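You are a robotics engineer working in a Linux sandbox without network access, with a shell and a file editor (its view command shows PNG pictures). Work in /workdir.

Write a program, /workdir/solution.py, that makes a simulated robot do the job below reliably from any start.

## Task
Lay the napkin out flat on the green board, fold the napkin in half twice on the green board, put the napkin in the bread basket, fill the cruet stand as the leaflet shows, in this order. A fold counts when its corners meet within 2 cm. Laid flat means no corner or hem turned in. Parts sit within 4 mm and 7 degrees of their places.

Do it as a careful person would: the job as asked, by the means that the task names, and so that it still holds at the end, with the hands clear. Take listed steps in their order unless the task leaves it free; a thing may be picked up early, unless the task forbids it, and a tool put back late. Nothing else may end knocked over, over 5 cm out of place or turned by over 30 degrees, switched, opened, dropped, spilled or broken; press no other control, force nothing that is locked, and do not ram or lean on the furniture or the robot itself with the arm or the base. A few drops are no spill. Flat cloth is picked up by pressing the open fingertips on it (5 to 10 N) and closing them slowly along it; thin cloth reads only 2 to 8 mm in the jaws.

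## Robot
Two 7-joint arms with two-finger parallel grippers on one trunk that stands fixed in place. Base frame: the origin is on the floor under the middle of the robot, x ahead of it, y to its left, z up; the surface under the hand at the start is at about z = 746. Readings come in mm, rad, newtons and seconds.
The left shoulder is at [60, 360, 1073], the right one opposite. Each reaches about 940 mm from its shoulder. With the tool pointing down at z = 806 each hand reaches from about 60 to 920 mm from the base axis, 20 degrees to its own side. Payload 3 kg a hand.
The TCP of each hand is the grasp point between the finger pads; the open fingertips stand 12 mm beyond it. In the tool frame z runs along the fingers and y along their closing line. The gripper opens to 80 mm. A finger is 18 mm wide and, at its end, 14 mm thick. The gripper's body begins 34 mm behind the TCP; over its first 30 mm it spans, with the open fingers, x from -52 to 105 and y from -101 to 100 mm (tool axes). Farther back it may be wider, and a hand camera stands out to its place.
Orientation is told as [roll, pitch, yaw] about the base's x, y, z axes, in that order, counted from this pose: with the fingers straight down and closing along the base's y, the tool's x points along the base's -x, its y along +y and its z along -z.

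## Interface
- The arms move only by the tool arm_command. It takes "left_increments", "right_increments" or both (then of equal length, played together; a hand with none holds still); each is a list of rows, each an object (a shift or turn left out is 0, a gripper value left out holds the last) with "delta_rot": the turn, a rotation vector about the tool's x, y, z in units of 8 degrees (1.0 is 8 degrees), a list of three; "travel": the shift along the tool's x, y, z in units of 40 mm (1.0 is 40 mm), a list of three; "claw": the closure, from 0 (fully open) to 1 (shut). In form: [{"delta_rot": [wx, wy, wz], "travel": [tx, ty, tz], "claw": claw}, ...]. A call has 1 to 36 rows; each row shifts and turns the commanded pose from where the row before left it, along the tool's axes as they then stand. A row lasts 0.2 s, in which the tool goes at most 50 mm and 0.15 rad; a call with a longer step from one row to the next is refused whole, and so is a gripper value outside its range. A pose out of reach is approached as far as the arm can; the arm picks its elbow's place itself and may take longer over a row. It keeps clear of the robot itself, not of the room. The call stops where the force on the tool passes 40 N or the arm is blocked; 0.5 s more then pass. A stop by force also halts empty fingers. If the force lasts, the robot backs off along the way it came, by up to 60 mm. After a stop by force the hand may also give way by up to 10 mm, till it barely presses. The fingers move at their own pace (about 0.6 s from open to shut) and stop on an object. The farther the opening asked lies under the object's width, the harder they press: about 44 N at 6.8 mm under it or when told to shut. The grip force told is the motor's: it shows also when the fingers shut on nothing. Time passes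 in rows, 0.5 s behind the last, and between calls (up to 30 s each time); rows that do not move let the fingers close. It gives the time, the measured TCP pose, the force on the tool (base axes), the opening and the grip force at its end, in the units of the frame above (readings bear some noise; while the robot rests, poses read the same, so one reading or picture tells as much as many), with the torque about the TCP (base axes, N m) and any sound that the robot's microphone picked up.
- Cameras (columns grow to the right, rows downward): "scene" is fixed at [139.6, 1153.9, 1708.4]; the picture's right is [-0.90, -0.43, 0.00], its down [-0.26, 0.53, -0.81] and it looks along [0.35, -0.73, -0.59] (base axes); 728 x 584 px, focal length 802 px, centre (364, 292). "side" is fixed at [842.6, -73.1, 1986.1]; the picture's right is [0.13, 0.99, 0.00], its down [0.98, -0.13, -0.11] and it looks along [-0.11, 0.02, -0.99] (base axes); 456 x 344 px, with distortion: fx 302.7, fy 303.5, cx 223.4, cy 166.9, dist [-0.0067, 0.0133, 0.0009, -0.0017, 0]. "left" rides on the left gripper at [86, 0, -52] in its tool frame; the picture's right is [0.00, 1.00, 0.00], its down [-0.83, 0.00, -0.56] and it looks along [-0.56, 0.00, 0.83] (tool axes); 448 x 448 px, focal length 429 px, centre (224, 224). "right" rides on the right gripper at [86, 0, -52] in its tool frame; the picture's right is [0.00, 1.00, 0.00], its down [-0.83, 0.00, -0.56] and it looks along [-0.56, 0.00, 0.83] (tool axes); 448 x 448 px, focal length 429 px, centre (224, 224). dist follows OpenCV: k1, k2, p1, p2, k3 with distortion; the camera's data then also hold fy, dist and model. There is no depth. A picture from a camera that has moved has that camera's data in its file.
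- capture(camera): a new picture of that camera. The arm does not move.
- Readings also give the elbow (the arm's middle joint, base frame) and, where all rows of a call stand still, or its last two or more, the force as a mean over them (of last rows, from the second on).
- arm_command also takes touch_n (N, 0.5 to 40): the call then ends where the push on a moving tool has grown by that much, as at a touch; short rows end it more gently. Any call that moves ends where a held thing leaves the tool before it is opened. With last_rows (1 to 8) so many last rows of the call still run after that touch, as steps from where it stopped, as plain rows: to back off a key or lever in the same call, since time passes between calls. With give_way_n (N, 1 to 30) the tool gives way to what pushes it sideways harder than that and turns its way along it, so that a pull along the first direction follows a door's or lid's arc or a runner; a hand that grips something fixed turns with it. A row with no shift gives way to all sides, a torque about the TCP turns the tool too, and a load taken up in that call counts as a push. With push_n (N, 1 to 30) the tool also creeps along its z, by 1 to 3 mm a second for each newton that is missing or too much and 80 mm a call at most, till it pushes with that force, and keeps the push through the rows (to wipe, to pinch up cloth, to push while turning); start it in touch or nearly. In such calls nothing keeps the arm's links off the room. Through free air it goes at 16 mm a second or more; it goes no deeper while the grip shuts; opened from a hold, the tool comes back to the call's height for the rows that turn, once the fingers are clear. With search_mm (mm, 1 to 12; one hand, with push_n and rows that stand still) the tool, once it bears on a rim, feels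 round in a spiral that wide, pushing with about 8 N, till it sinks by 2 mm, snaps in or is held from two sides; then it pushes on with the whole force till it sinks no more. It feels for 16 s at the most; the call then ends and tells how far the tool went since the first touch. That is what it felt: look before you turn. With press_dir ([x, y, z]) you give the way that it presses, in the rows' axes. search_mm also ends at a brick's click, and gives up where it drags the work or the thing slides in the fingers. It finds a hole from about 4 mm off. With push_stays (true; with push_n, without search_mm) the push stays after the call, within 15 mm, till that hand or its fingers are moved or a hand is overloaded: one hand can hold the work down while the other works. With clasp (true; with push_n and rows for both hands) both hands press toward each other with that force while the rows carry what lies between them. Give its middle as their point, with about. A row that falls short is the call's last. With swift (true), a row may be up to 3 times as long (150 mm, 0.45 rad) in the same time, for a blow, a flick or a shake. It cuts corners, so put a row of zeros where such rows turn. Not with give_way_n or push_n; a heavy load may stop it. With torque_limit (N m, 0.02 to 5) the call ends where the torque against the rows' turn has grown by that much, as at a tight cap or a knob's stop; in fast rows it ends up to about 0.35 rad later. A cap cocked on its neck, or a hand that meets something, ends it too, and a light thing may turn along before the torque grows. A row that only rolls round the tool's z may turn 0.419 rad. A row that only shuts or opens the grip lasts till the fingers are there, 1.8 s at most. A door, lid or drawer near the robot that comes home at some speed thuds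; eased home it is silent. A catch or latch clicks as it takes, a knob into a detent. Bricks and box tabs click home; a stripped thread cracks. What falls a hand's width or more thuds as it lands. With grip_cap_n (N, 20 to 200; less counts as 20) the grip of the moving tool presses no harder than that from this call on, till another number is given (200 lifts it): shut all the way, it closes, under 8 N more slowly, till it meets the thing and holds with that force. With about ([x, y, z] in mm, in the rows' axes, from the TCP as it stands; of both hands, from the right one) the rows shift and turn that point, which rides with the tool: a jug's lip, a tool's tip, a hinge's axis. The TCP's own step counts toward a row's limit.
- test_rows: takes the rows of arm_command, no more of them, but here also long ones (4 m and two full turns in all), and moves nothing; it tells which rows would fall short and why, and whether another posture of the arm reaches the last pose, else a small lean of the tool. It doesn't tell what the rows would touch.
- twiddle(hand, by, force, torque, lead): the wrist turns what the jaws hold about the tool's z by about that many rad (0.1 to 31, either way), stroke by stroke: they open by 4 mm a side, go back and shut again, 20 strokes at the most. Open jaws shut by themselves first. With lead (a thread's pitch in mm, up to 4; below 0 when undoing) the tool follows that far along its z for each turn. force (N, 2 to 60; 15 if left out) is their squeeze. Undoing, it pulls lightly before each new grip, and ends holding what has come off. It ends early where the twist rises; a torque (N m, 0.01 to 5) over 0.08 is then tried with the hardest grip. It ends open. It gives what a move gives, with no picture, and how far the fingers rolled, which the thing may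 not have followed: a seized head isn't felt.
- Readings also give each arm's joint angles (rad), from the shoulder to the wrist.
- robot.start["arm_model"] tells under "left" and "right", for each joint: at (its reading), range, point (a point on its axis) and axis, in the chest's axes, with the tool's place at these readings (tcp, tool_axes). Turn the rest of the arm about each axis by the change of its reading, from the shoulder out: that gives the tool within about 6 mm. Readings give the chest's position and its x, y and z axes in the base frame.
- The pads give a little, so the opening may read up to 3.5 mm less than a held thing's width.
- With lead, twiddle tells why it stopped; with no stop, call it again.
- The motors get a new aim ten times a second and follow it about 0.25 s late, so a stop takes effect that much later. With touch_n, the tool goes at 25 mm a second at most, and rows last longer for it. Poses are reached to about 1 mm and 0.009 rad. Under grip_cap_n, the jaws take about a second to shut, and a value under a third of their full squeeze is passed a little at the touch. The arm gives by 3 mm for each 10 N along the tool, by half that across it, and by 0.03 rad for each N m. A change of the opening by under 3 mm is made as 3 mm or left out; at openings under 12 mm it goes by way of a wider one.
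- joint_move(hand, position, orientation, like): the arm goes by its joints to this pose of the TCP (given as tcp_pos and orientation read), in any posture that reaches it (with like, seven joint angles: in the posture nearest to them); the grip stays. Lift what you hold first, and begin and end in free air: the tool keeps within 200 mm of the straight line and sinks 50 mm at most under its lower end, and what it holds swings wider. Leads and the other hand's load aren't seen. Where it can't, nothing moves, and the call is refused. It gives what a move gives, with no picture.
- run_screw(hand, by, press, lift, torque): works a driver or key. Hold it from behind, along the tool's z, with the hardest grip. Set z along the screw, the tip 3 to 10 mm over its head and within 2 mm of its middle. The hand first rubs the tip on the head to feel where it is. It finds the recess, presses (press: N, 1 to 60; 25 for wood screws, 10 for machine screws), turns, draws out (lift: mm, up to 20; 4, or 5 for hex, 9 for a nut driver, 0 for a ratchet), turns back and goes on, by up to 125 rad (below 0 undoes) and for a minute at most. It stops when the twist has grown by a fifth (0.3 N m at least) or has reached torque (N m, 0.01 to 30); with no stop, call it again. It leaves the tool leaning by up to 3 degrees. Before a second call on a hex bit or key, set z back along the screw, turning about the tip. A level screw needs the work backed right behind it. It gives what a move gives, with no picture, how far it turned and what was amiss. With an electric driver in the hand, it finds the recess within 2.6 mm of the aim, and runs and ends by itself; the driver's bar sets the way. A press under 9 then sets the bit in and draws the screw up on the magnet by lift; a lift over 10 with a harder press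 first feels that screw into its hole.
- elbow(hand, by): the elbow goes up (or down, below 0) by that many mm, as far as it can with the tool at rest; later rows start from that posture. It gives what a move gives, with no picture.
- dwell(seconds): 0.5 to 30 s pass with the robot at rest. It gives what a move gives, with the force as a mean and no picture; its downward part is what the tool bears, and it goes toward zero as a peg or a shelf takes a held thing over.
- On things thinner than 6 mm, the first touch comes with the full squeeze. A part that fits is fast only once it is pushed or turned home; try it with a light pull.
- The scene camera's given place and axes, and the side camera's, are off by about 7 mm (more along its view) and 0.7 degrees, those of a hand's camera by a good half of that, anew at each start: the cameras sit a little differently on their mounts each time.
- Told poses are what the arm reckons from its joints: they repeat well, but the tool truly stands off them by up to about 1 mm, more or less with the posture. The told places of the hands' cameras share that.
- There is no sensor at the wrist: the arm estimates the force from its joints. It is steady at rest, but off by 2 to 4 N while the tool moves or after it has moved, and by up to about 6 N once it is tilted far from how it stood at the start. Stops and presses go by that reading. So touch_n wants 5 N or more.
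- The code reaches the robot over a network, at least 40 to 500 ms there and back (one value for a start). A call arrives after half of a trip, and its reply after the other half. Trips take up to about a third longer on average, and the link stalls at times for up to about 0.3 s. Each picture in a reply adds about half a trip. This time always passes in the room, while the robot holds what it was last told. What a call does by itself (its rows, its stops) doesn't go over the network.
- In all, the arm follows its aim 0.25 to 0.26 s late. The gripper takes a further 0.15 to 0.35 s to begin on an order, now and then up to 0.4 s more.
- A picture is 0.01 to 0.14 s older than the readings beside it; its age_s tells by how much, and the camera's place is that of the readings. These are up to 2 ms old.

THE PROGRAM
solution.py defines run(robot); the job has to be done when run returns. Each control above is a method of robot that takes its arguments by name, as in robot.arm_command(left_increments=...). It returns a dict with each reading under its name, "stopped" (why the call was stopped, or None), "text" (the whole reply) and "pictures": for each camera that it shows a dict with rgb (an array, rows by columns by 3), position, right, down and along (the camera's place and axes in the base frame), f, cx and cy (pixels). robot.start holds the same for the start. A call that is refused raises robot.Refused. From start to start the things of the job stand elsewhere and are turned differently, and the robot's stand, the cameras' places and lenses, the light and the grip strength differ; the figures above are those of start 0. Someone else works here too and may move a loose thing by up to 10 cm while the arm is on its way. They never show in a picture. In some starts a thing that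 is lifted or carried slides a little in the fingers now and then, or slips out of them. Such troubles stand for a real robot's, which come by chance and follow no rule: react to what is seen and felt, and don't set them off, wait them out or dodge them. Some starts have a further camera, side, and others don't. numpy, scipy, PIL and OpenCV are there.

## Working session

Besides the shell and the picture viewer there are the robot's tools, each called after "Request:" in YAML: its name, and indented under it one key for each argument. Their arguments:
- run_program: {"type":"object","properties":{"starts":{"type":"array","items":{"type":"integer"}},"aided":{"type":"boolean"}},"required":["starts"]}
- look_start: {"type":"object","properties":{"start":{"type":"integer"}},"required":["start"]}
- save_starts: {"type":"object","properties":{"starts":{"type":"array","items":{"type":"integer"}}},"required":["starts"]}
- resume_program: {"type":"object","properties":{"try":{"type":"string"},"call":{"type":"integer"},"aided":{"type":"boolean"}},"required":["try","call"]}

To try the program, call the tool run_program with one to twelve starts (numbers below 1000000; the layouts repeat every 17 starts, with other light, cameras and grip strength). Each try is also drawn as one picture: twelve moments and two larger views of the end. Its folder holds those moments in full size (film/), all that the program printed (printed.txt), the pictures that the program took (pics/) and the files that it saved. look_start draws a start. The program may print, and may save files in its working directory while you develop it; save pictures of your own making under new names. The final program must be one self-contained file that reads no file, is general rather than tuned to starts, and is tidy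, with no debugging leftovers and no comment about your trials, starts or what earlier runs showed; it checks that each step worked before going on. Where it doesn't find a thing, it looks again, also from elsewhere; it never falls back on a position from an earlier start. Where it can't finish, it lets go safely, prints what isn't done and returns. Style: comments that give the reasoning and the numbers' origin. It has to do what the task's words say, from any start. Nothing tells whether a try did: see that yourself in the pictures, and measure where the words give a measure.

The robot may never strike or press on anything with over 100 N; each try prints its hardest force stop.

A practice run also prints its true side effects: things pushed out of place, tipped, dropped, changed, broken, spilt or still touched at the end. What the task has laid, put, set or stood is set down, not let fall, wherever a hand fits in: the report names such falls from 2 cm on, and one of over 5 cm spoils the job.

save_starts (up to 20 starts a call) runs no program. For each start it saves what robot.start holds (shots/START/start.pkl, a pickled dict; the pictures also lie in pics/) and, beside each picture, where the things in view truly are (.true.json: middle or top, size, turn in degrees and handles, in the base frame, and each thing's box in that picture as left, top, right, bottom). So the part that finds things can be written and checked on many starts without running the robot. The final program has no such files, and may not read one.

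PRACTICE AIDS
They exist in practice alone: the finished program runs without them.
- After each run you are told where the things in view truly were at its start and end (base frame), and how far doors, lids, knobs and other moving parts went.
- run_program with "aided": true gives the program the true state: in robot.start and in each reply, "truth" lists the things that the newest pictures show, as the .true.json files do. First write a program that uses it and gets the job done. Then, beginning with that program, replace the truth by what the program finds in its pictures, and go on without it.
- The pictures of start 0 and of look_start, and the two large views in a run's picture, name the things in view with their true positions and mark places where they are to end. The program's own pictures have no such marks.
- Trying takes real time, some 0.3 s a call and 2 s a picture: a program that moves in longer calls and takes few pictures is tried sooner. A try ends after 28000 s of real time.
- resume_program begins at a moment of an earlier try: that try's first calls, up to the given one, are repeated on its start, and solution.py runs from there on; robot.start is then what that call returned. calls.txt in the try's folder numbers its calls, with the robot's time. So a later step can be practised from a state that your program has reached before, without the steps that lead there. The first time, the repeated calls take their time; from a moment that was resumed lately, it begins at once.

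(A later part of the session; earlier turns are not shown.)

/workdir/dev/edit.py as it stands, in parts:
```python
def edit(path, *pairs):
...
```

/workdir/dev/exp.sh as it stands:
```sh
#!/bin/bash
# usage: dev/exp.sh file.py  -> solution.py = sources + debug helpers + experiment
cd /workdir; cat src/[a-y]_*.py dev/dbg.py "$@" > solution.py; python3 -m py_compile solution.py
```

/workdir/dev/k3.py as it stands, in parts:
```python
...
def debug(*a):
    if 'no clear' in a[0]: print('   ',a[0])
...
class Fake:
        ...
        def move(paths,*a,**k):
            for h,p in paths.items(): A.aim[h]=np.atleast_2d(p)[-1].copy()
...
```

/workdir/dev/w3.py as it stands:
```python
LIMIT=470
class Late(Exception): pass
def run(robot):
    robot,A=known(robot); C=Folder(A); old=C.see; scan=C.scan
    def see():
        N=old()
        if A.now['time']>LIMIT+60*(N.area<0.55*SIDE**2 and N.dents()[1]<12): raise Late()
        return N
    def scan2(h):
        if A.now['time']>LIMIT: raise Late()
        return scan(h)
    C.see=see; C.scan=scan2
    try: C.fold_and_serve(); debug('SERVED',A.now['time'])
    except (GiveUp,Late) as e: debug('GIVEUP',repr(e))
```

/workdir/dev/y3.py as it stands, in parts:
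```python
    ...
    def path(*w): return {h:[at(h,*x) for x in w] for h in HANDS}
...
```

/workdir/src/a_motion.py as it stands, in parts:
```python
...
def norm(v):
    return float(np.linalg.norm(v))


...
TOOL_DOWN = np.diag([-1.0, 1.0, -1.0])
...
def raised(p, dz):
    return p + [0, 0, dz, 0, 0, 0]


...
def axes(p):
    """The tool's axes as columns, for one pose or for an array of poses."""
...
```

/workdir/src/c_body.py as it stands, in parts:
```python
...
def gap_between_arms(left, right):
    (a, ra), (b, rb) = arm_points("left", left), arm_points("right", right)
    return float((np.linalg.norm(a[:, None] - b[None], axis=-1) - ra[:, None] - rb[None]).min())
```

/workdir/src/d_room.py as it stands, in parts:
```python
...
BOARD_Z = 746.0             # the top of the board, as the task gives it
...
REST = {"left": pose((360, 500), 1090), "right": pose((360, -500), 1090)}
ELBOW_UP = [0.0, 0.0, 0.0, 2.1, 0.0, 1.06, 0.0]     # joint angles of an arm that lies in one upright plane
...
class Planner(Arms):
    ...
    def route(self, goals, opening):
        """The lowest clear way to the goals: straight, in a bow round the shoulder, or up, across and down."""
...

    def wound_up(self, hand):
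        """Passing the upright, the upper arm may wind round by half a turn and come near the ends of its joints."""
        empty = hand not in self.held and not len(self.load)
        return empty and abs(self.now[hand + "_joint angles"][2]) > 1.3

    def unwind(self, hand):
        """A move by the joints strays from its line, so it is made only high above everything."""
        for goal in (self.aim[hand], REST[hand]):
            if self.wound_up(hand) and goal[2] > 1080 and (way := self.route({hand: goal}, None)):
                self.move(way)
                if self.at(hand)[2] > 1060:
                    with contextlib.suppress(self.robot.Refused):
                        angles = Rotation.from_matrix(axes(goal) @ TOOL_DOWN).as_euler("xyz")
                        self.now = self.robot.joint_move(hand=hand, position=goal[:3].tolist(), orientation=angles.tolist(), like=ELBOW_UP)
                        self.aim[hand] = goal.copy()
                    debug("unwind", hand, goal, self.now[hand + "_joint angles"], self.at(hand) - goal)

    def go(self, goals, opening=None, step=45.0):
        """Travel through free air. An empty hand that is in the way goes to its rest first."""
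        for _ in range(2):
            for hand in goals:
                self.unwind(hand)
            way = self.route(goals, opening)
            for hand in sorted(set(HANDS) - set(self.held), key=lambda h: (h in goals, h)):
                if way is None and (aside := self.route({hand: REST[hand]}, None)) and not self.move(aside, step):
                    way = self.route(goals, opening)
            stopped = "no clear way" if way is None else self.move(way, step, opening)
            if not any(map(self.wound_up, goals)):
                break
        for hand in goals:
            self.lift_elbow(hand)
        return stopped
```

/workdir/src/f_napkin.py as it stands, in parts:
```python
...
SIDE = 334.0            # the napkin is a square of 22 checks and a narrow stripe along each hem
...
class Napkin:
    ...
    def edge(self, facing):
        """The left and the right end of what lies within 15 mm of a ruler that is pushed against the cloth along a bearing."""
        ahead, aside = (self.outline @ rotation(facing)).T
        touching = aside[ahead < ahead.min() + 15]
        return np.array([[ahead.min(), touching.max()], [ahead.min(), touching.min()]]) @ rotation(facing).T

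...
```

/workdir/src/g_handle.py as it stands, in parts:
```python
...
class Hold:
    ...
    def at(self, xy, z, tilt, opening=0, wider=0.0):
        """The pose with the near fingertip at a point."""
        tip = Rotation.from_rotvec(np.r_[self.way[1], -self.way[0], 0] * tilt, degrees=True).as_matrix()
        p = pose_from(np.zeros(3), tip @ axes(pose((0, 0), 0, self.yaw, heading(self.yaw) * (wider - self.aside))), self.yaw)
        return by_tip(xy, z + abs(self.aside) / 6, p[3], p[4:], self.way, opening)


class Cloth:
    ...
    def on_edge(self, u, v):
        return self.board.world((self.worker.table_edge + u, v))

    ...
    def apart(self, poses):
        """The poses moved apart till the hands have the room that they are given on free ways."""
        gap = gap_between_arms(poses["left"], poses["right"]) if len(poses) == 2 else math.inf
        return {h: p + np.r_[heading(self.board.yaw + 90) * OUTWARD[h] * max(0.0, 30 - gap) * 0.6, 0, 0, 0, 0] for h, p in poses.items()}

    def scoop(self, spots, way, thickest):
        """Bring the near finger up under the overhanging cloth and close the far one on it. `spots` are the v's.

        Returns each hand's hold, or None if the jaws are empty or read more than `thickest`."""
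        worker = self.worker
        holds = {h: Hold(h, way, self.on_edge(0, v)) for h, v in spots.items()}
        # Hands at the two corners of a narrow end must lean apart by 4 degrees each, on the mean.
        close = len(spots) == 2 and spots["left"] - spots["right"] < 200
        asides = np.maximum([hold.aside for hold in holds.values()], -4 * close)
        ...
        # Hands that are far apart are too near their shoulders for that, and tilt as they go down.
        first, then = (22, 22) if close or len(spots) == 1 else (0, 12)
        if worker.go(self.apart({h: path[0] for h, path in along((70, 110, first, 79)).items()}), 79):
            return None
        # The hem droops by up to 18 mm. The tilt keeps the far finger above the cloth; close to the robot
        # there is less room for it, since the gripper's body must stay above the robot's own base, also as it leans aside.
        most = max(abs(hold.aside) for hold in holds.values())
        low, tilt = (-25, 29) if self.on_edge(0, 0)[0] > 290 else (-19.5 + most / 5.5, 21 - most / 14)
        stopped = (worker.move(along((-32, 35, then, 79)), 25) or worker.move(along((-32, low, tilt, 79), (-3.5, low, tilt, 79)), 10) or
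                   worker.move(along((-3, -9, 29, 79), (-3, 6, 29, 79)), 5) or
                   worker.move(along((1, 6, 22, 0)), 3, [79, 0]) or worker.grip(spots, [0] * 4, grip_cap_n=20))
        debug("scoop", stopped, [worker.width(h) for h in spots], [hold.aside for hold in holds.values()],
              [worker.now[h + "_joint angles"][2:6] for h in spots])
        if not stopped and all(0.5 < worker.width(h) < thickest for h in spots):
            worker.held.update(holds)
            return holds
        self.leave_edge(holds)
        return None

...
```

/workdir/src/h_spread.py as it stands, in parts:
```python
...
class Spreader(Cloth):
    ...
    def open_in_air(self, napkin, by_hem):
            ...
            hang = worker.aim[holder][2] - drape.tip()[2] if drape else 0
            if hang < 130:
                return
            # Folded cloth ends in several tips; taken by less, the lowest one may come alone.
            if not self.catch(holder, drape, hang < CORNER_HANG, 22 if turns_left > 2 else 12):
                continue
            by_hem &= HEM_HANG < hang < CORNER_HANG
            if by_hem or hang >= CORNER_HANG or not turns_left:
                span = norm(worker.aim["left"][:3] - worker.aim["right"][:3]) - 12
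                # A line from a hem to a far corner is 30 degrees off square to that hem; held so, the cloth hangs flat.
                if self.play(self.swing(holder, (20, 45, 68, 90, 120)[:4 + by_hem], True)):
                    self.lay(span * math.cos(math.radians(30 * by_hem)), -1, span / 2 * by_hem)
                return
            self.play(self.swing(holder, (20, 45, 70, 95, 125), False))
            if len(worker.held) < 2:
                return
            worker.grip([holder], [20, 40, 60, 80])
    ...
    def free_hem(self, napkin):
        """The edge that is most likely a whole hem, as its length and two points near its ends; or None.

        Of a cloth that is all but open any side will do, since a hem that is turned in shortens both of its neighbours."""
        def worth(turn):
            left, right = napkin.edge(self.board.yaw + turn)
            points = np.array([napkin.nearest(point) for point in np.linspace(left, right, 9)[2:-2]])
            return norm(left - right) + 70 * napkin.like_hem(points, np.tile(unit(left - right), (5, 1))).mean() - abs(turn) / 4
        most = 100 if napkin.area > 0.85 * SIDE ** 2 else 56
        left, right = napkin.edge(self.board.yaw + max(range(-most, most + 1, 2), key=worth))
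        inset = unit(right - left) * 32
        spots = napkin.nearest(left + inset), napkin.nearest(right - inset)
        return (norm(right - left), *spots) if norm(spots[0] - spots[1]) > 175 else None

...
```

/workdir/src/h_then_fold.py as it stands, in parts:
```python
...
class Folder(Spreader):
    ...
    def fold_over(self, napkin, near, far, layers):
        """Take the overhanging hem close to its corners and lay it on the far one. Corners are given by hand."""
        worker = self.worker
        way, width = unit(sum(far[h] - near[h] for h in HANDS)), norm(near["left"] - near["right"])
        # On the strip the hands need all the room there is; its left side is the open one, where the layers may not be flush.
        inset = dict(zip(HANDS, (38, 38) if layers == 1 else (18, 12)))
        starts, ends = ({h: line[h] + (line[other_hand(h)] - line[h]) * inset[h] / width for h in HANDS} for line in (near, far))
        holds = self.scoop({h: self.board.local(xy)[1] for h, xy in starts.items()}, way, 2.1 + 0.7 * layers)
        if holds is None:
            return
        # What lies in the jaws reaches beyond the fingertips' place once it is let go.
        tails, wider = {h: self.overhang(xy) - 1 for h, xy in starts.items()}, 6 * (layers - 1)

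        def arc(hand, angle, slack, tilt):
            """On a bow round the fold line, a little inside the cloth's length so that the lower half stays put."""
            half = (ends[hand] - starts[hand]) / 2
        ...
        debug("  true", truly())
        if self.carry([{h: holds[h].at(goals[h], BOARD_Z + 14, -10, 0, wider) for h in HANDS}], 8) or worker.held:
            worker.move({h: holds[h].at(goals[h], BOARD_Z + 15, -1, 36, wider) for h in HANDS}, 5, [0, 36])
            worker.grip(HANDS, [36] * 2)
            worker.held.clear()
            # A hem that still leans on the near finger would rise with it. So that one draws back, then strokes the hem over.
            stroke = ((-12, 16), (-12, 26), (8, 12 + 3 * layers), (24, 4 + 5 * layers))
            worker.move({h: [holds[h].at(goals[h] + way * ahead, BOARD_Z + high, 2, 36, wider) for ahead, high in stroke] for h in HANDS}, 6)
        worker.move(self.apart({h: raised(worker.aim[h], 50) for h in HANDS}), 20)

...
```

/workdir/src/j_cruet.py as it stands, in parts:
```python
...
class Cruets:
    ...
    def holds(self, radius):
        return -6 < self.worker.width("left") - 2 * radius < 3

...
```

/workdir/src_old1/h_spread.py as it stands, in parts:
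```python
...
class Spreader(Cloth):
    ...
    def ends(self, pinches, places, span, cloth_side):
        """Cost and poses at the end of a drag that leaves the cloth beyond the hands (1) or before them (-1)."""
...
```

View /workdir/view/a.png

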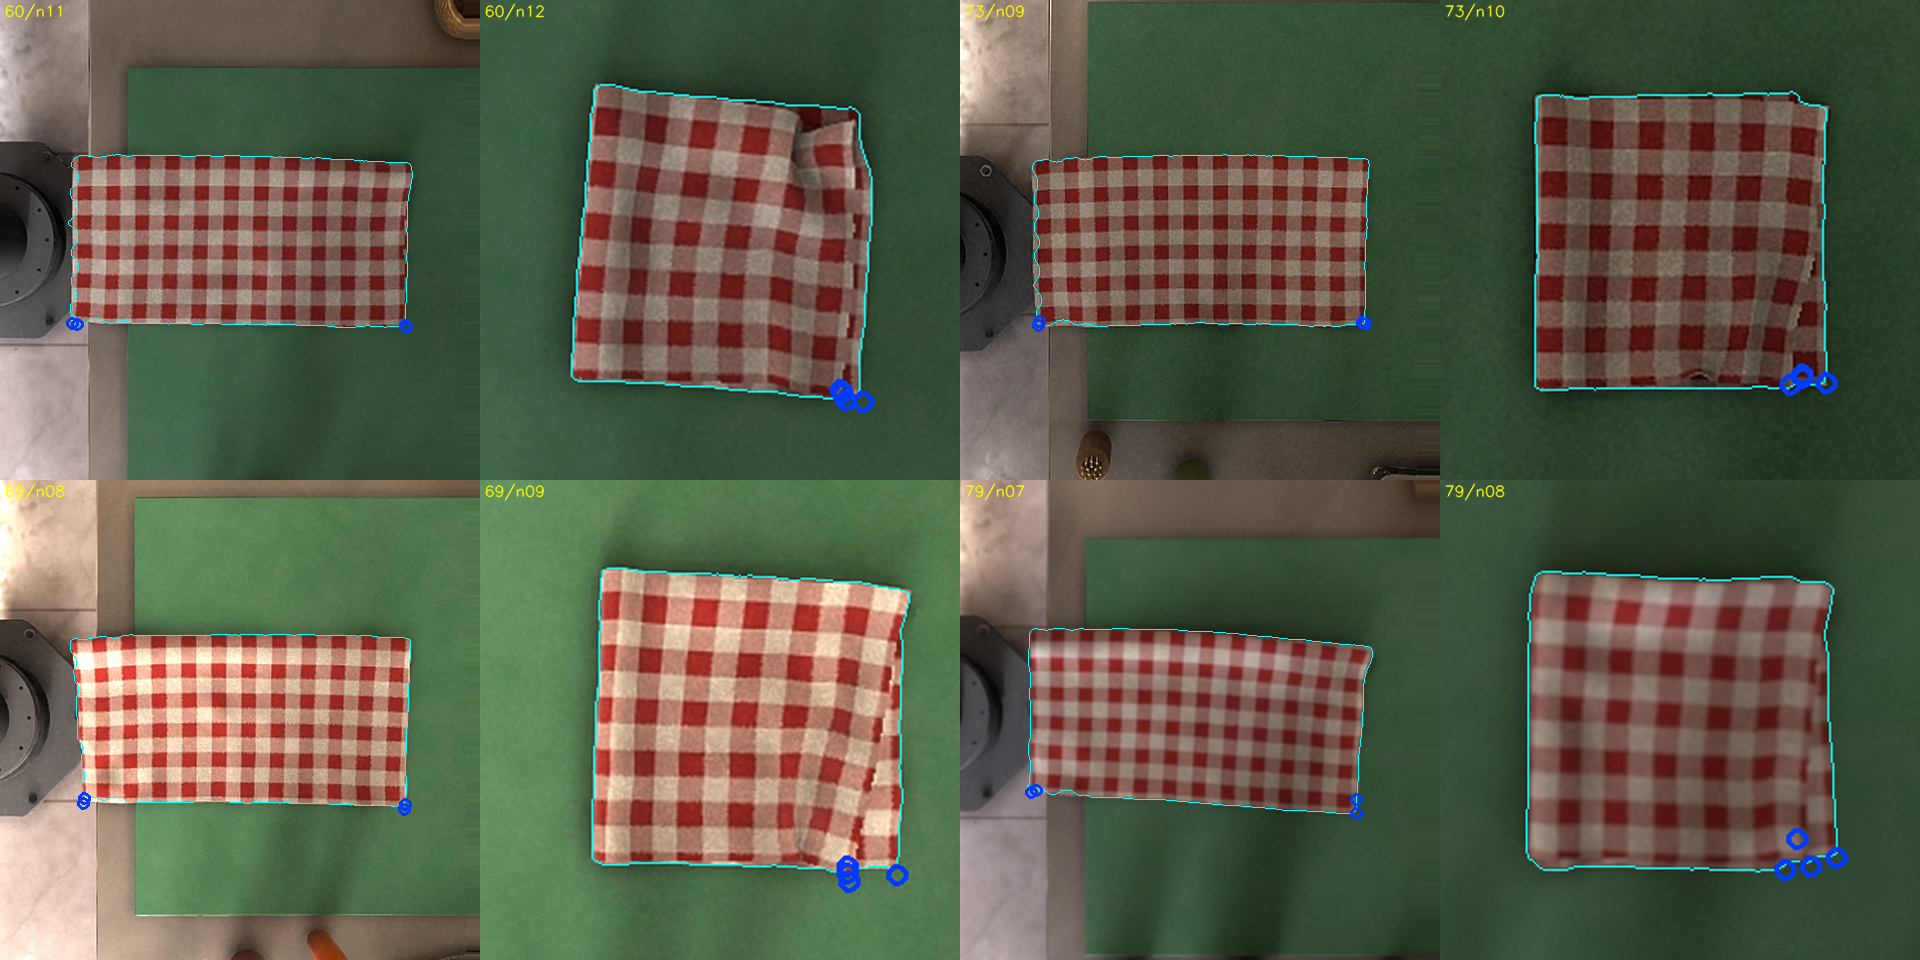

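```bash
cd /workdir; grep -n "" runs/100_start72/debug.txt | grep -v "   true" | sed -n '/^[0-9]*:hem \[2/,$p' | head -40 | cut -c1-260; grep -v "   true" runs/100_start80/debug.txt | head -8 | cut -c1-250; cat dev/known.py | cut -c1-200 | tail -22; cat dev/sum.py
```

```text
33:hem [237 [406 11.9] [405 -164]] 0 0
34:slide [405 -76] [283 -58] 0.34 [[501 12.9] [500 -212]]
35:scoop None [0.00 0.00] [-10.8 2.79] [[-0.08 2.48 -2.34 0.20] [0.43 2.75 -2.02 0.43]]
36:  !! 110  [left (row 5: joint 6, 7 at its end (1 is at the shoulder); short ] sw [-10 -1]
37:  !! 111  [left (row 1: joint 6, 7 at its end (1 is at the shoulder); short ] sw [-10 -1]
38:  !! 112  [left (row 1: joint 6, 7 at its end (1 is at the shoulder); short ] sw [-10 -1]
39:  snap 4 #114 0.51 [[316 -120 750] [585 25.0 771] [290 59 741] [289 -157 732]] 776
40:t 244 area 0.50 
41:hem None -1 1
42:pinch [382 -118 760 90 0.00 0.00] [73] 3.6
43:  !! 121  [left (row 1: joint 6, 7 at its end (1 is at the shoulder); short ] sw [-9 4]
44:  !! 122  [left (row 2: joint 6 at its end (1 is at the shoulder); short by ] sw [-2 4]
45:scan no way
46:  !! 123  [left (row 1: joint 6, 7 at its end (1 is at the shoulder); short ] sw [1 4]
47:  !! 127  [left (row 1: joint 6, 7 at its end (1 is at the shoulder); short ] sw [1 1]
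48:  snap 5 #129 0.18 [[448 -84 766] [546 -14.0 747] [468 -34 747] [473 -71 752]] 801
49:t 282 area 0.19 
50:hem None 0 0
51:pinch [511 -69 760 90 0.00 0.00] [61] 8.6
52:  !! 136  [left (row 3: joint 5, 6 at its end (1 is at the shoulder); short ] sw [13 4]
53:  !! 137  [left (row 1: joint 5, 6 at its end (1 is at the shoulder); short ] sw [13 4]
54:  !! 138  [left (row 1: joint 5, 6 at its end (1 is at the shoulder); short ] sw [16 4]
55:scan no way
56:  !! 140  [left (row 1: joint 5, 6 at its end (1 is at the shoulder); short ] sw [15 4]
57:  !! 141  [left (row 1: joint 5, 6 at its end (1 is at the shoulder); short ] sw [14 4]
58:  !! 142  [left (row 1: joint 5, 6 at its end (1 is at the shoulder); short ] sw [14 4]
59:  !! 143  [left (row 1: joint 5, 6 at its end (1 is at the shoulder); short ] sw [14 4]
60:  !! 148  [left (row 1: joint 5, 6 at its end (1 is at the shoulder); short ] sw [14 1]
61:  !! 149  [left (row 1: joint 5, 6 at its end (1 is at the shoulder); short ] sw [13 1]
62:  !! 150  [left (row 1: joint 5, 6 at its end (1 is at the shoulder); short ] sw [14 1]
63:  !! 151  [left (row 1: joint 5, 6 at its end (1 is at the shoulder); short ] sw [13 1]
64:  snap 6 #154 0.18 [[502 -100 751] [524 23.0 747] [433 -89 747] [545 -24.0 749]] 808
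65:t 334 area 0.18 
66:hem None 0 0
67:pinch [523 -99 760 90 0.00 0.00] [46] 8.0
68:  !! 161  [left (row 1: joint 5, 6 at its end (1 is at the shoulder); short ] sw [13 3]
69:  !! 162  [left (row 1: joint 5, 6 at its end (1 is at the shoulder); short ] sw [16 3]
70:  !! 163  [left (row 1: joint 5, 6 at its end (1 is at the shoulder); short ] sw [15 3]
71:  !! 164  [left (row 1: joint 5, 6 at its end (1 is at the shoulder); short ] sw [17 3]
72:scan no way
  snap 1 #9 0.34 [[531 -300 740] [577 -351 777] [482 -399 741] [403 -240 746]] 795
t 25.7 area 0.32 
hem None 0 0
  !! 13 row 3 (right hand): the force on the tool passed its limit at 40 N  [] sw [-3 -1]
pinch [386 -379 754 9.5 0.00 0.00] [19.8] 41
play None {'right'} {right:[387 -379 803 9.6 0.13 -0.09]}
  snap 2 #17 0.34 [[531 -300 740] [578 -350 775] [478 -400 741] [402 -240 746]] 794
t 48 area 0.32 
CAL={54: ([-0.54, 1.61, 5.68, -0.12, -0.27, -0.02, 2.84, 4.09, 2.5, -0.07, 0.2, -0.02], [643.83, 90.92, 0.13], [870.0, -301.0, 12.4], -243.0), 60: ([0.73, -2.51, 2.51, 0.41, 0.21, 0.2, -2.27, -2.96, -
def known(robot,start=None):
    """Skips the survey: the calibration of an earlier run of the same start, told by the true basket and board."""
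    if 'arm_model' not in robot.start: ARMM.append(pickle.loads(ARM0))
    robot=Logged(robot,0); ROBOT.append(robot); A=Worker(robot)
    if start is None:
        T={t['name']:t for t in reversed(robot.start['truth'])}; g=lambda n:np.array(T[n].get('top') or T[n].get('centre') or T[n].get('middle'))[:2]
        start=min(CAL,key=lambda s:norm(g('green board')-CAL[s][1][:2])+norm(g('bread basket')-CAL[s][2][:2]))
    m,c,b,e=CAL[start]; A.mounts={'left':np.array(m[:6]),'right':np.array(m[6:])}
    A.board=Block(c[:2],c[2],(205,210),746); A.table_edge=e; A.basket=Basket(b[:2],b[2],(123,123),782); A.keep_to_board()
    return robot,A
import sys,glob,re
for d in sorted(glob.glob('runs/%s_*'%sys.argv[1])):
    out=[]
    for l in open(d+'/debug.txt'):
        w=l.split()
        if not w: continue
        if w[0]=='t':
            m=re.match(r't (\S+) area (\S+)',l); out.append('%s:a%s'%(m[1],m[2][1:] if m[2][0]=='0' else m[2]))
        elif w[0]=='pinch': out.append('P'+('' if float(w[-1])>0.5 else 'x'))
        elif w[0]=='catch': out.append('c' if w[1]=='True' else 'C')
        elif w[0]=='width' and float(w[1])<=0.5: out[-1]+='x'
        elif w[0]=='lay': out.append('L%s/%s'%(w[1],w[2]))
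        elif w[0]=='smooth': out.append('sm')
        elif w[0]=='slide': out.append('s')
        elif w[0]=='scoop': out.append('SC'+('' if w[1]=='None' else '!'))
        elif w[0]=='moved': out.append('FOLD')
        elif w[0]=='play': out.append('<play!>')
        elif w[0]=='!!': out.append('!!')
        elif w[0] in('SERVED','FILLED','GIVEUP'): out.append(' '.join(w[:2]))
        elif w[0]=='in' and w[1]=='basket': out.append('see')
        elif w[0]=='basket' and w[1]=='plans': out.append('BASKET')
    print(d[5:],' '.join(out)); print()
```

```bash
cd /workdir; ls runs/100_start72 | head -30; sed -n 106,126p runs/100_start72/calls.txt | cut -c1-420; cat dev/edit.py; cat dev/w1.py; cat src/e_survey.py | sed -n 1,200p
```

```text
calls.txt
debug.txt
film
film.png
n01.png
n02.png
n03.png
n04.png
n05.png
n06.png
n07.png
n08.png
n09.png
pics
printed.txt
solution.py
106 231.5 s arm_command
107 233.4 s arm_command
108 236.4 s arm_command
109 237.2 s arm_command
110 238.9 s arm_command
111 239.7 s arm_command
112 240.5 s arm_command
113 243.9 s arm_command
114 244.0 s capture
115 248.0 s arm_command
116 249.3 s arm_command
117 252.9 s arm_command
118 259.2 s arm_command
119 260.8 s arm_command
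120 264.8 s arm_command
121 265.6 s arm_command
122 266.7 s arm_command
123 267.9 s arm_command
124 273.2 s arm_command
125 275.6 s arm_command
126 276.8 s arm_command
def edit(path, *pairs):
    s=open(path).read()
    for p in pairs:
        if len(p)==2:
            assert s.count(p[0])==1,(path,p[0][:60],s.count(p[0])); s=s.replace(*p)
        else:
            a=s.index(p[0]); b=s.index(p[1],a) if p[1] else len(s); s=s[:a]+p[2]+s[b:]
    open(path,'w').write(s)
LIMIT=1000
class Late(Exception): pass
def run(robot):
    robot=Logged(robot,0); ROBOT.append(robot); A=Worker(robot); old=A.picture; limit=[LIMIT]
    def picture(h):
        if A.now['time']>limit[0]: raise Late()
        return old(h)
    A.picture=picture
    A.survey(); debug('MOUNTS',{h:m for h,m in A.mounts.items()},A.board.centre,A.board.yaw)
    A.locate_basket(); A.feel_table_edge(); C=Folder(A)
    pickle.dump((A.mounts,A.board.centre,A.board.yaw,A.basket.centre,A.basket.yaw,A.table_edge),open('cal.pkl','wb'))
    try:
        C.fold_and_serve(); debug('SERVED',A.now['time'],'#%d'%robot.n)
    except (GiveUp,Late) as e:
        debug('GIVEUP',repr(e)); return
    limit[0]=1200
    try:
        Cruets(A).fill(); debug('FILLED',A.now['time'])
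    except (GiveUp,Late) as e: debug('GIVEUP',repr(e)); return
    withdraw(A)


# ----------------------------------------------------------------------------- board, table and cameras

BOARD_HALF = np.array([205.0, 210.0])       # the board measures 410 by 420 mm
BASKET_Z = TABLE_Z + 5                      # the floor of the bread basket


def enclosing_block(xy, top):
    """The smallest rectangle round some points, with its first axis the one nearer to the base's x."""
    centre, _, angle = cv2.minAreaRect(np.asarray(xy, np.float32))
    block = Block(centre, wrap(angle, 90), (0, 0), top)
    block.half = np.abs(block.local(xy)).max(0)
    return block


def find_basket(view):
    """The bread basket, 245 mm square and 40 mm high, is much browner than the table. None if it is not in full view."""
    plan = Plan(view, view.locate(view.centre, TABLE_Z), 300, TABLE_Z + 38)
    smooth = cv2.blur(plan.rgb, (3, 3))
    logs = np.log(np.maximum(smooth, 0) + 12)
    brown = logs[..., 0] - logs[..., 2]
    table = np.percentile(brown[plan.seen & ~is_green(smooth)], 35)
    mask = (brown > table + 0.25) & (pinkness(smooth) < 0.1) & plan.seen
    mask = largest(opened(ndimage.binary_fill_holes(closed(opened(mask, 2), 3)), 8))
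    if mask.sum() < 200 ** 2:
        return None
    box = enclosing_block(plan.xy[mask], TABLE_Z + 42)
    return Basket(box.centre, box.yaw, box.half, box.top) if np.abs(box.half - 122).max() < 12 else None


def board_in(views, around, half):
    """The rectangle round the largest green patch that the views show together, or None."""
    plans = [Plan(view, around, half, BOARD_Z) for view in views]
    green = np.any([is_green(cv2.blur(plan.rgb, (5, 5))) & plan.seen for plan in plans], 0)
    green = largest(opened(closed(green, 3), 28))
    return enclosing_block(plans[0].xy[green], BOARD_Z) if green.sum() > 150 ** 2 else None


def board_edges(view, board):
    """Pixels where the green ends, searched across the four sides of the expected board."""
    offsets = np.arange(-16, 16.1, 0.5)
    found = []
    for axis, sign in itertools.product((0, 1), (1, -1)):
        local = np.zeros((60, len(offsets), 2))
        local[..., 1 - axis] = np.linspace(-0.94, 0.94, 60)[:, None] * board.half[1 - axis]
        local[..., axis] = sign * (board.half[axis] + offsets)
        points = on_level(board.world(local), BOARD_Z)
        colours = view.colours(points)
        for line, colour, shown in zip(points, colours, view.shows(points).all(1)):
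            green = ndimage.uniform_filter1d(colour[:, 1] - colour[:, 0], 3)
            inside, beyond = np.median(green[:10]), np.median(green[-10:])
            if shown and is_green(colour[:10].mean(0)) and -0.02 < redness(colour[-10:].mean(0)) < 0.2:
                last = np.nonzero(green > (inside + beyond) / 2)[0][-1]
                if last < len(green) - 1:
                    part = (green[last] - (inside + beyond) / 2) / (green[last] - green[last + 1])
                    found.append((*view.project(line[last] + part * (line[last + 1] - line[last])), axis, sign))
    return np.reshape(found, (-1, 4))


def calibrate(views, board):
    """Fit the board and both cameras' mounts to the board's edges, seen by each hand from several sides."""
    def unpack(x):
        return {"left": x[:6], "right": x[6:12]}, Block(x[12:14], x[14], x[15:17], BOARD_Z)

    def beyond(x):
        mounts, block = unpack(x)
        parts = []
        for (hand, view), points in zip(views, edges):
            view.correct(mounts[hand])
            axis, sign = points[:, 2].astype(int), points[:, 3]
            # The outline is the board's rounded top edge, or its foot where the camera sees that side.
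            parts.append(np.minimum(*[sign * block.local(view.locate(points[:, :2], z))[np.arange(len(axis)), axis]
                                      for z in (BOARD_Z - 1, TABLE_Z + 1)]) - block.half[axis])
        return np.concatenate(parts)

    def misfit(x):
        # The mounts are off by some 3 mm (more along the view) and 0.3 degrees. The 50 or so points of an edge
        # share the arm's error of about 0.7 mm, so together they count as one measurement. The board's size
        # tells how far away the cameras are, unless it is plainly another board.
        size = x[15:17] - BOARD_HALF
        return np.r_[x[:12] / np.tile([3, 3, 7, 0.3, 0.3, 0.3], 2), weights * beyond(x) / 0.7 / math.sqrt(50),
                     size / 0.5 * (np.abs(board.half - BOARD_HALF).max() < 8)]

    x = np.r_[np.zeros(12), board.centre, board.yaw, board.half]
    for spread in (10, 3, 2):
        edges = [board_edges(view, unpack(x)[1]) for _, view in views]
        weights = 1 / (1 + (beyond(x) / spread) ** 2)
        x = optimize.least_squares(misfit, x, x_scale="jac").x
    errors = np.abs(beyond(x))
    if len(errors) < 400 or np.median(errors) > 1.5:
        raise GiveUp("the board's edges do not fit a rectangle")
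    return unpack(x)


class Worker(Planner):
    """The arms with their cameras, and what they have found out about the table."""

    def __init__(self, robot):
        super().__init__(robot)
        self.mounts = {hand: np.zeros(6) for hand in HANDS}
        self.board = self.basket = None
        self.table_edge = -BOARD_HALF[0] - 40      # along the board's first axis

    def surface(self, xy):
        if self.basket and self.basket.covers(xy):
            return BASKET_Z
        return BOARD_Z if self.board.covers(xy) else TABLE_Z

    def picture(self, hand):
        """The hand camera's view, without what the other arm covers."""
        view = View(self.robot.capture(camera=hand)["pictures"][hand], self.mounts[hand], self.width(hand))
        other = other_hand(hand)
        body, wrist = hand_points(self.at(other), BODY), wrist_centres(other, self.at(other))
        ball = box_points((-60, 60), (-60, 60), (-60, 60), 120)
        for solid in (body[BODY[:, 2] > -125], np.vstack([body[BODY[:, 2] <= -125], wrist + ball]),
                      np.vstack([wrist + ball, self.now[other + "_elbow"] + ball])):
            view.hide(solid)
        return view

    def look(self, hand, target, distance, yaw, slant=0.0):
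        """A picture of a point, from as near to the wished side as the arm gets. Empty hands only."""
        wishes = sorted(itertools.product((0, 20, -20, 45, -45, 90, -90), (0, 8, 16, 24, -8, -16), (1, 0.9, 1.15)),
                        key=lambda w: abs(w[0]) / 3 + abs(w[1]) + 100 * abs(w[2] - 1))
        poses = np.array([camera_pose(target, distance * far, yaw + turn, slant + more) for turn, more, far in wishes])
        poses = poses[reach_left(hand, poses) > 15]
        for p in poses[self.clearance(poses, 80) > 20][:4]:
            if not self.go({hand: p}, 80) or self.clearance(self.at(hand), 80) > 20 > norm(self.at(hand)[:3] - p[:3]) / 3:
                return self.picture(hand)
        raise GiveUp(f"the {hand} hand finds no place to look from")

    def overview(self):
        """The whole board from straight above; yaw 180 holds the camera out beyond the hand."""
        self.go({"left": REST["left"]})
        return self.look("right", on_level(self.board.world((-15, 0)), BOARD_Z), 500, 180)

    def find_board(self):
        """Roughly from the first pictures, then from above, searching the table if need be."""
        self.obstacles = [Block((700, 0), 0, (450, 900), 900)]
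        views = [View(picture, opening=80 if name in HANDS else None) for name, picture in self.robot.start["pictures"].items()]
        guess = board_in(views, (600, 0), 550)
        self.go({"left": REST["left"]})
        for spot in ([guess.centre] if guess else []) + [(600, 0), (600, 300), (600, -300)]:
            for _ in range(3):
                guess = board_in([self.look("right", on_level(spot, BOARD_Z) - [15, 0, 0], 520, 180)], spot, 400)
                if guess is None:
                    break
                if norm(guess.centre - spot) < 25:
                    return guess
                spot = guess.centre
        raise GiveUp("no green board is to be seen")

    def survey(self):
        self.board = self.find_board()
        self.keep_to_board()
        views = []
        for hand, side in (("right", 1), ("left", -1)):
            for local, distance, yaw, slant in (((-15, 0), 500, 180, 0), ((0, 0), 480, 100, 15), ((0, 0), 520, 15, 25),
                                                ((-165, -165), 240, 45, 15), ((-165, -165), 240, 150, 0)):
                with contextlib.suppress(GiveUp):
                    views.append((hand, self.look(hand, on_level(self.board.world(local), BOARD_Z), distance, yaw * side, slant)))
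            self.go({hand: REST[hand]})
        self.mounts, self.board = calibrate(views, self.board)
        self.keep_to_board()

    def keep_to_board(self):
        """Until they are found, bottles (140 mm) may stand anywhere left of the board, and low things right of it."""
        board = self.board
        self.obstacles = [Block(board.world((0, board.half[1] + 400)), board.yaw, (600, 400), TABLE_Z + 145), Leaflet(board),
                          self.basket or Block(board.world((0, -board.half[1] - 400)), board.yaw, (600, 400), TABLE_Z + 70)]

    def locate_basket(self):
        spots = [self.basket.centre] if self.basket else []
        for spot in [*spots, *self.board.world([(250, -360), (150, -360), (250, -260), (250, -450), (0, -360), (100, 0)])]:
            with contextlib.suppress(GiveUp):
                if basket := find_basket(self.look("right", on_level(spot, TABLE_Z + 20), 500, 170)):
                    debug("basket", basket.centre, basket.yaw, basket.half)
                    self.basket = basket
                    return self.keep_to_board()
        raise GiveUp("the bread basket is not to be seen")

    def feel_table_edge(self):
        """Touch the table's front with the shut fingers; the outer one stands 14 mm before the TCP."""
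        def spot(u, z):
            return pose(self.board.world((u, -60)), z, self.board.yaw + 90)
        for start in (self.table_edge - 34, self.table_edge - 70):
            if self.go({"right": spot(start, TABLE_Z + 50)}, 0) or self.move({"right": spot(start, TABLE_Z + 2)}, 5, touch_n=8):
                self.move({"right": spot(start, TABLE_Z + 50)}, 15)
                continue
            touched = self.move({"right": spot(-self.board.half[0] - 20, TABLE_Z + 2)}, 3, touch_n=6)
            edge = self.board.local(self.at("right"))[0] + 14
            debug("edge", edge, self.force("right"), touched)
            self.move({"right": [spot(edge - 24, TABLE_Z + 2), spot(edge - 24, TABLE_Z + 60)]}, 15)
            if touched:
                self.table_edge = edge
                return
        raise GiveUp("the table's front edge is not to be felt")
```

```bash
cd /workdir; rm -rf src_bak_100; cp -r src src_bak_100; python3 - <<'P'
import sys; sys.path.insert(0,'dev'); from edit import edit
edit('src/g_handle.py',
('def scoop(self, spots, way, thickest):','def scoop(self, spots, way, thickest, steep=False):'),
('''        stopped = (worker.move(along((-32, 35, then, 79)), 25)''','''        # Where there is room, a `steep` far finger comes down from above. It drags less of the top layer into the jaws.
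        last = np.clip((self.on_edge(0, 0)[0] - 250) / 4, 0, 20) * steep + 22
        stopped = (worker.move(along((-32, 35, then, 79)), 25)'''),
('along((1, 6, 22, 0))','along((1, 6, last, 0))'))
edit('src/h_then_fold.py',
('way, 2.1 + 0.7 * layers)','way, 2.1 + 0.75 * layers, layers == 2)'),
('''        worker.move(self.apart({h: raised(worker.aim[h], 50)''','''            if layers == 2:
                # On the open side the top layer may have stayed back in a wave, which is brushed out toward the hem.
                brush = ((10, 28), (-45, 24), (-38, 9), (22, 8))
                worker.move({"left": [holds["left"].at(goals["left"] + way * ahead, BOARD_Z + high, 2, 36, wider) for ahead, high in brush]}, 8)
        worker.move(self.apart({h: raised(worker.aim[h], 50)'''))
edit('src/h_spread.py',
('''        """The edge that is most likely a whole hem, as its length and two points near its ends; or None.

        Of a cloth that is all but open any side will do, since a hem that is turned in shortens both of its neighbours."""''',
'''        """The edge that is most likely a whole hem, as its length and two points near its ends; or None."""'''),
('''        most = 100 if napkin.area > 0.85 * SIDE ** 2 else 56
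        left, right = napkin.edge(self.board.yaw + max(range(-most, most + 1, 2), key=worth))''',
'''        left, right = napkin.edge(self.board.yaw + max(range(-110, 111, 2), key=worth))'''),
('norm(spots[0] - spots[1]) > 175','norm(spots[0] - spots[1]) > 185'),
('worker.aim["right"][:3]) - 12','worker.aim["right"][:3]) - 8'))
edit('src/d_room.py',
('    def wound_up(self, hand):','    def go(self','''    def wound_up(self, hand):
        """Passing the upright, the upper arm may wind round by half a turn, and so may the forearm while the wrist is straight.

        Either brings joints near their ends. It is put right once the hand is empty."""
        _, _, upper_arm, _, forearm, wrist, _ = self.now[hand + "_joint angles"]
        empty = hand not in self.held and not len(self.load)
        return empty and (abs(upper_arm) > 1.3 or abs(forearm) > 2.75 or wrist < -0.25)

    def unwind(self, hand):
        """A move by the joints strays from its line, so it is made only high above everything."""
        for goal in (self.aim[hand], REST[hand]):
            if self.wound_up(hand) and goal[2] > 1080:
                self.move(self.route({hand: goal}, None) or {hand: self.aim[hand]})
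                if self.at(hand)[2] < 1000:
                    self.move({hand: raised(self.aim[hand], 1060 - self.aim[hand][2])}, 25)
                if self.at(hand)[2] > 1000 and gap_between_arms(self.at("left"), self.at("right")) > 30:
                    with contextlib.suppress(self.robot.Refused):
                        angles = Rotation.from_matrix(axes(goal) @ TOOL_DOWN).as_euler("xyz")
                        self.now = self.robot.joint_move(hand=hand, position=goal[:3].tolist(), orientation=angles.tolist(), like=ELBOW_UP)
                        self.aim[hand] = goal.copy()
                debug("unwind", hand, goal, self.now[hand + "_joint angles"], self.at(hand) - goal)

'''))
P
grep -h "^unwind" runs/099*/debug.txt runs/100*/debug.txt | cut -c1-150 | head -30
```

```text
unwind left [360 500 1090 0.00 0.00 0.00] [-0.44 -0.71 0.00 2.67 0.00 1.18 -0.43] [0.60 -0.50 -0.30 0.23 -0.11 -0.12]
unwind right [514 -0.42 1205 180 34 -0.00] [0.98 -0.18 -0.21 2.08 -0.59 0.88 -2.07] [0.14 0.12 0.72 -0.09 -0.21 -0.05]
unwind left [356 501 1089 0.40 0.23 -0.57] [-0.44 -0.72 -0.01 2.68 0.01 1.18 -0.45] [0.00 0.00 -0.10 -0.12 0.17 -0.11]
unwind right [465 -53 1205 180 34 -0.00] [1.09 -0.42 -0.29 2.29 -0.68 0.92 -2.02] [0.13 0.06 0.02 -0.02 -0.21 0.19]
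unwind left [357 500 1090 0.40 0.29 -0.28] [-0.45 -0.72 0.00 2.68 0.01 1.19 -0.44] [-0.40 0.20 0.20 -0.00 0.12 -0.11]
unwind right [465 -43 1205 180 34 -0.00] [1.06 -0.39 -0.26 2.27 -0.67 0.92 -2.02] [-0.08 -0.44 0.02 -0.08 -0.09 -0.20]
unwind left [360 501 1089 -0.17 0.11 -0.00] [-0.44 -0.71 -0.01 2.67 -0.00 1.18 -0.44] [0.00 0.70 0.50 -0.00 0.11 -0.11]
unwind right [360 -500 1090 0.00 0.00 0.00] [-0.43 -0.71 -0.00 2.67 -0.00 1.18 -0.43] [0.30 0.10 0.10 0.11 0.11 -0.11]
unwind right [360 -500 1090 0.00 0.00 0.00] [-0.43 -0.71 -0.00 2.67 -0.00 1.18 -0.44] [-0.40 0.30 -0.80 0.11 0.00 0.00]
unwind right [360 -500 1090 0.00 0.00 0.00] [-0.44 -0.71 0.00 2.67 0.00 1.18 -0.44] [0.60 -0.20 -0.40 0.11 0.17 -0.23]
unwind right [360 -500 1090 0.00 0.00 0.00] [-0.43 -0.71 0.00 2.67 0.00 1.18 -0.43] [1.10 0.10 0.10 -0.11 -0.00 -0.11]
unwind left [359 499 1091 0.29 -0.11 -0.29] [-0.43 -0.71 -0.01 2.67 0.00 1.19 -0.43] [0.90 0.30 0.30 -0.06 0.00 -0.11]
unwind right [465 -97 1205 180 34 -0.00] [1.16 -0.55 -0.40 2.37 -0.77 0.95 -2.02] [0.50 -0.53 -0.08 -0.32 0.19 -0.19]
unwind right [360 -500 1090 0.00 0.00 0.00] [-0.43 -0.71 -0.00 2.67 -0.01 1.18 -0.43] [0.40 -0.20 -0.30 0.00 -0.11 -0.17]
unwind left [360 500 1088 -0.17 0.29 -0.29] [-0.43 -0.71 -0.01 2.68 0.01 1.17 -0.45] [0.00 -0.20 0.40 -0.12 0.23 -0.00]
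unwind right [465 -103 1205 180 34 -0.00] [1.15 -0.56 -0.40 2.38 -0.77 0.95 -2.03] [-0.12 -0.07 -0.18 -0.23 -0.04 0.11]
unwind right [360 -500 1090 0.00 0.00 0.00] [-0.43 -0.71 0.00 2.67 -0.00 1.18 -0.44] [0.50 -0.10 -0.10 0.17 0.00 -0.23]
unwind left [359 500 1089 0.12 -0.29 -0.17] [-0.43 -0.71 -0.01 2.67 -0.00 1.19 -0.44] [-0.10 -0.30 0.20 -0.23 -0.00 -0.23]
unwind right [465 -104 1206 180 34 -0.21] [1.15 -0.56 -0.41 2.37 -0.76 0.96 -2.04] [0.10 -0.30 0.10 -0.22 -0.06 0.07]
unwind right [360 -500 1090 0.00 0.00 0.00] [-0.43 -0.71 0.00 2.67 -0.00 1.18 -0.43] [1.10 0.40 0.00 -0.17 -0.00 -0.23]
unwind right [549 -4.3 1327 150 0.20 0.35] [0.02 0.38 0.90 1.01 -0.31 1.87 -1.83] [-0.40 -0.50 1.00 -0.06 -0.14 -0.25]
unwind right [360 -500 1090 0.00 0.00 0.00] [-0.43 -0.71 0.00 2.67 -0.00 1.18 -0.44] [0.00 0.30 -0.20 0.23 0.00 -0.23]
unwind right [360 -500 1090 0.00 0.00 0.00] [-0.43 -0.71 0.00 2.67 -0.01 1.18 -0.43] [0.40 0.00 0.40 0.11 0.00 -0.29]
unwind left [360 500 1090 0.00 0.00 0.00] [-0.44 -0.71 0.00 2.67 -0.00 1.18 -0.43] [0.50 -0.10 -0.40 0.00 0.00 0.06]
unwind left [360 500 1090 0.00 0.00 0.00] [-0.44 -0.71 0.00 2.67 0.00 1.18 -0.44] [-0.20 -0.40 0.00 -0.11 0.11 -0.00]
unwind left [360 500 1090 0.00 0.00 0.00] [-0.43 -0.71 -0.01 2.67 0.00 1.18 -0.44] [0.80 -0.40 -0.20 -0.17 0.11 -0.17]
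unwind right [465 1.95 1205 180 34 -0.00] [1.02 -0.28 -0.16 2.17 -0.62 0.93 -1.99] [-0.01 0.15 0.62 -0.13 -0.09 -0.18]
unwind right [455 3.8 1205 180 34 -0.00] [1.03 -0.30 -0.16 2.19 -0.63 0.94 -1.97] [-0.41 0.03 0.02 -0.17 0.08 -0.00]
unwind right [455 16.9 1205 180 34 -0.00] [1.01 -0.27 -0.12 2.15 -0.62 0.94 -1.96] [-0.41 0.04 0.12 0.04 0.08 -0.13]
unwind left [360 500 1090 0.00 0.00 0.00] [-0.43 -0.71 -0.01 2.67 -0.00 1.18 -0.43] [-0.10 0.30 0.50 0.00 0.00 -0.11]
```

```bash
cd /workdir; python3 - <<'P'
import sys; sys.path.insert(0,'dev'); from edit import edit
edit('src/d_room.py',
('''                self.move(self.route({hand: goal}, None) or {hand: self.aim[hand]})
''','''                if way := self.route({hand: goal}, None):
                    self.move(way)
'''))
P
dev/exp.sh dev/known.py dev/arm0.py dev/w3.py; python dev/names.py solution.py
```

```text
undefined set()
unused ['Cruets', 'OFFSET', 'feel_table_edge', 'fill', 'nap', 'os', 'overview', 'peek', 'time']
attrs undefined set()
```

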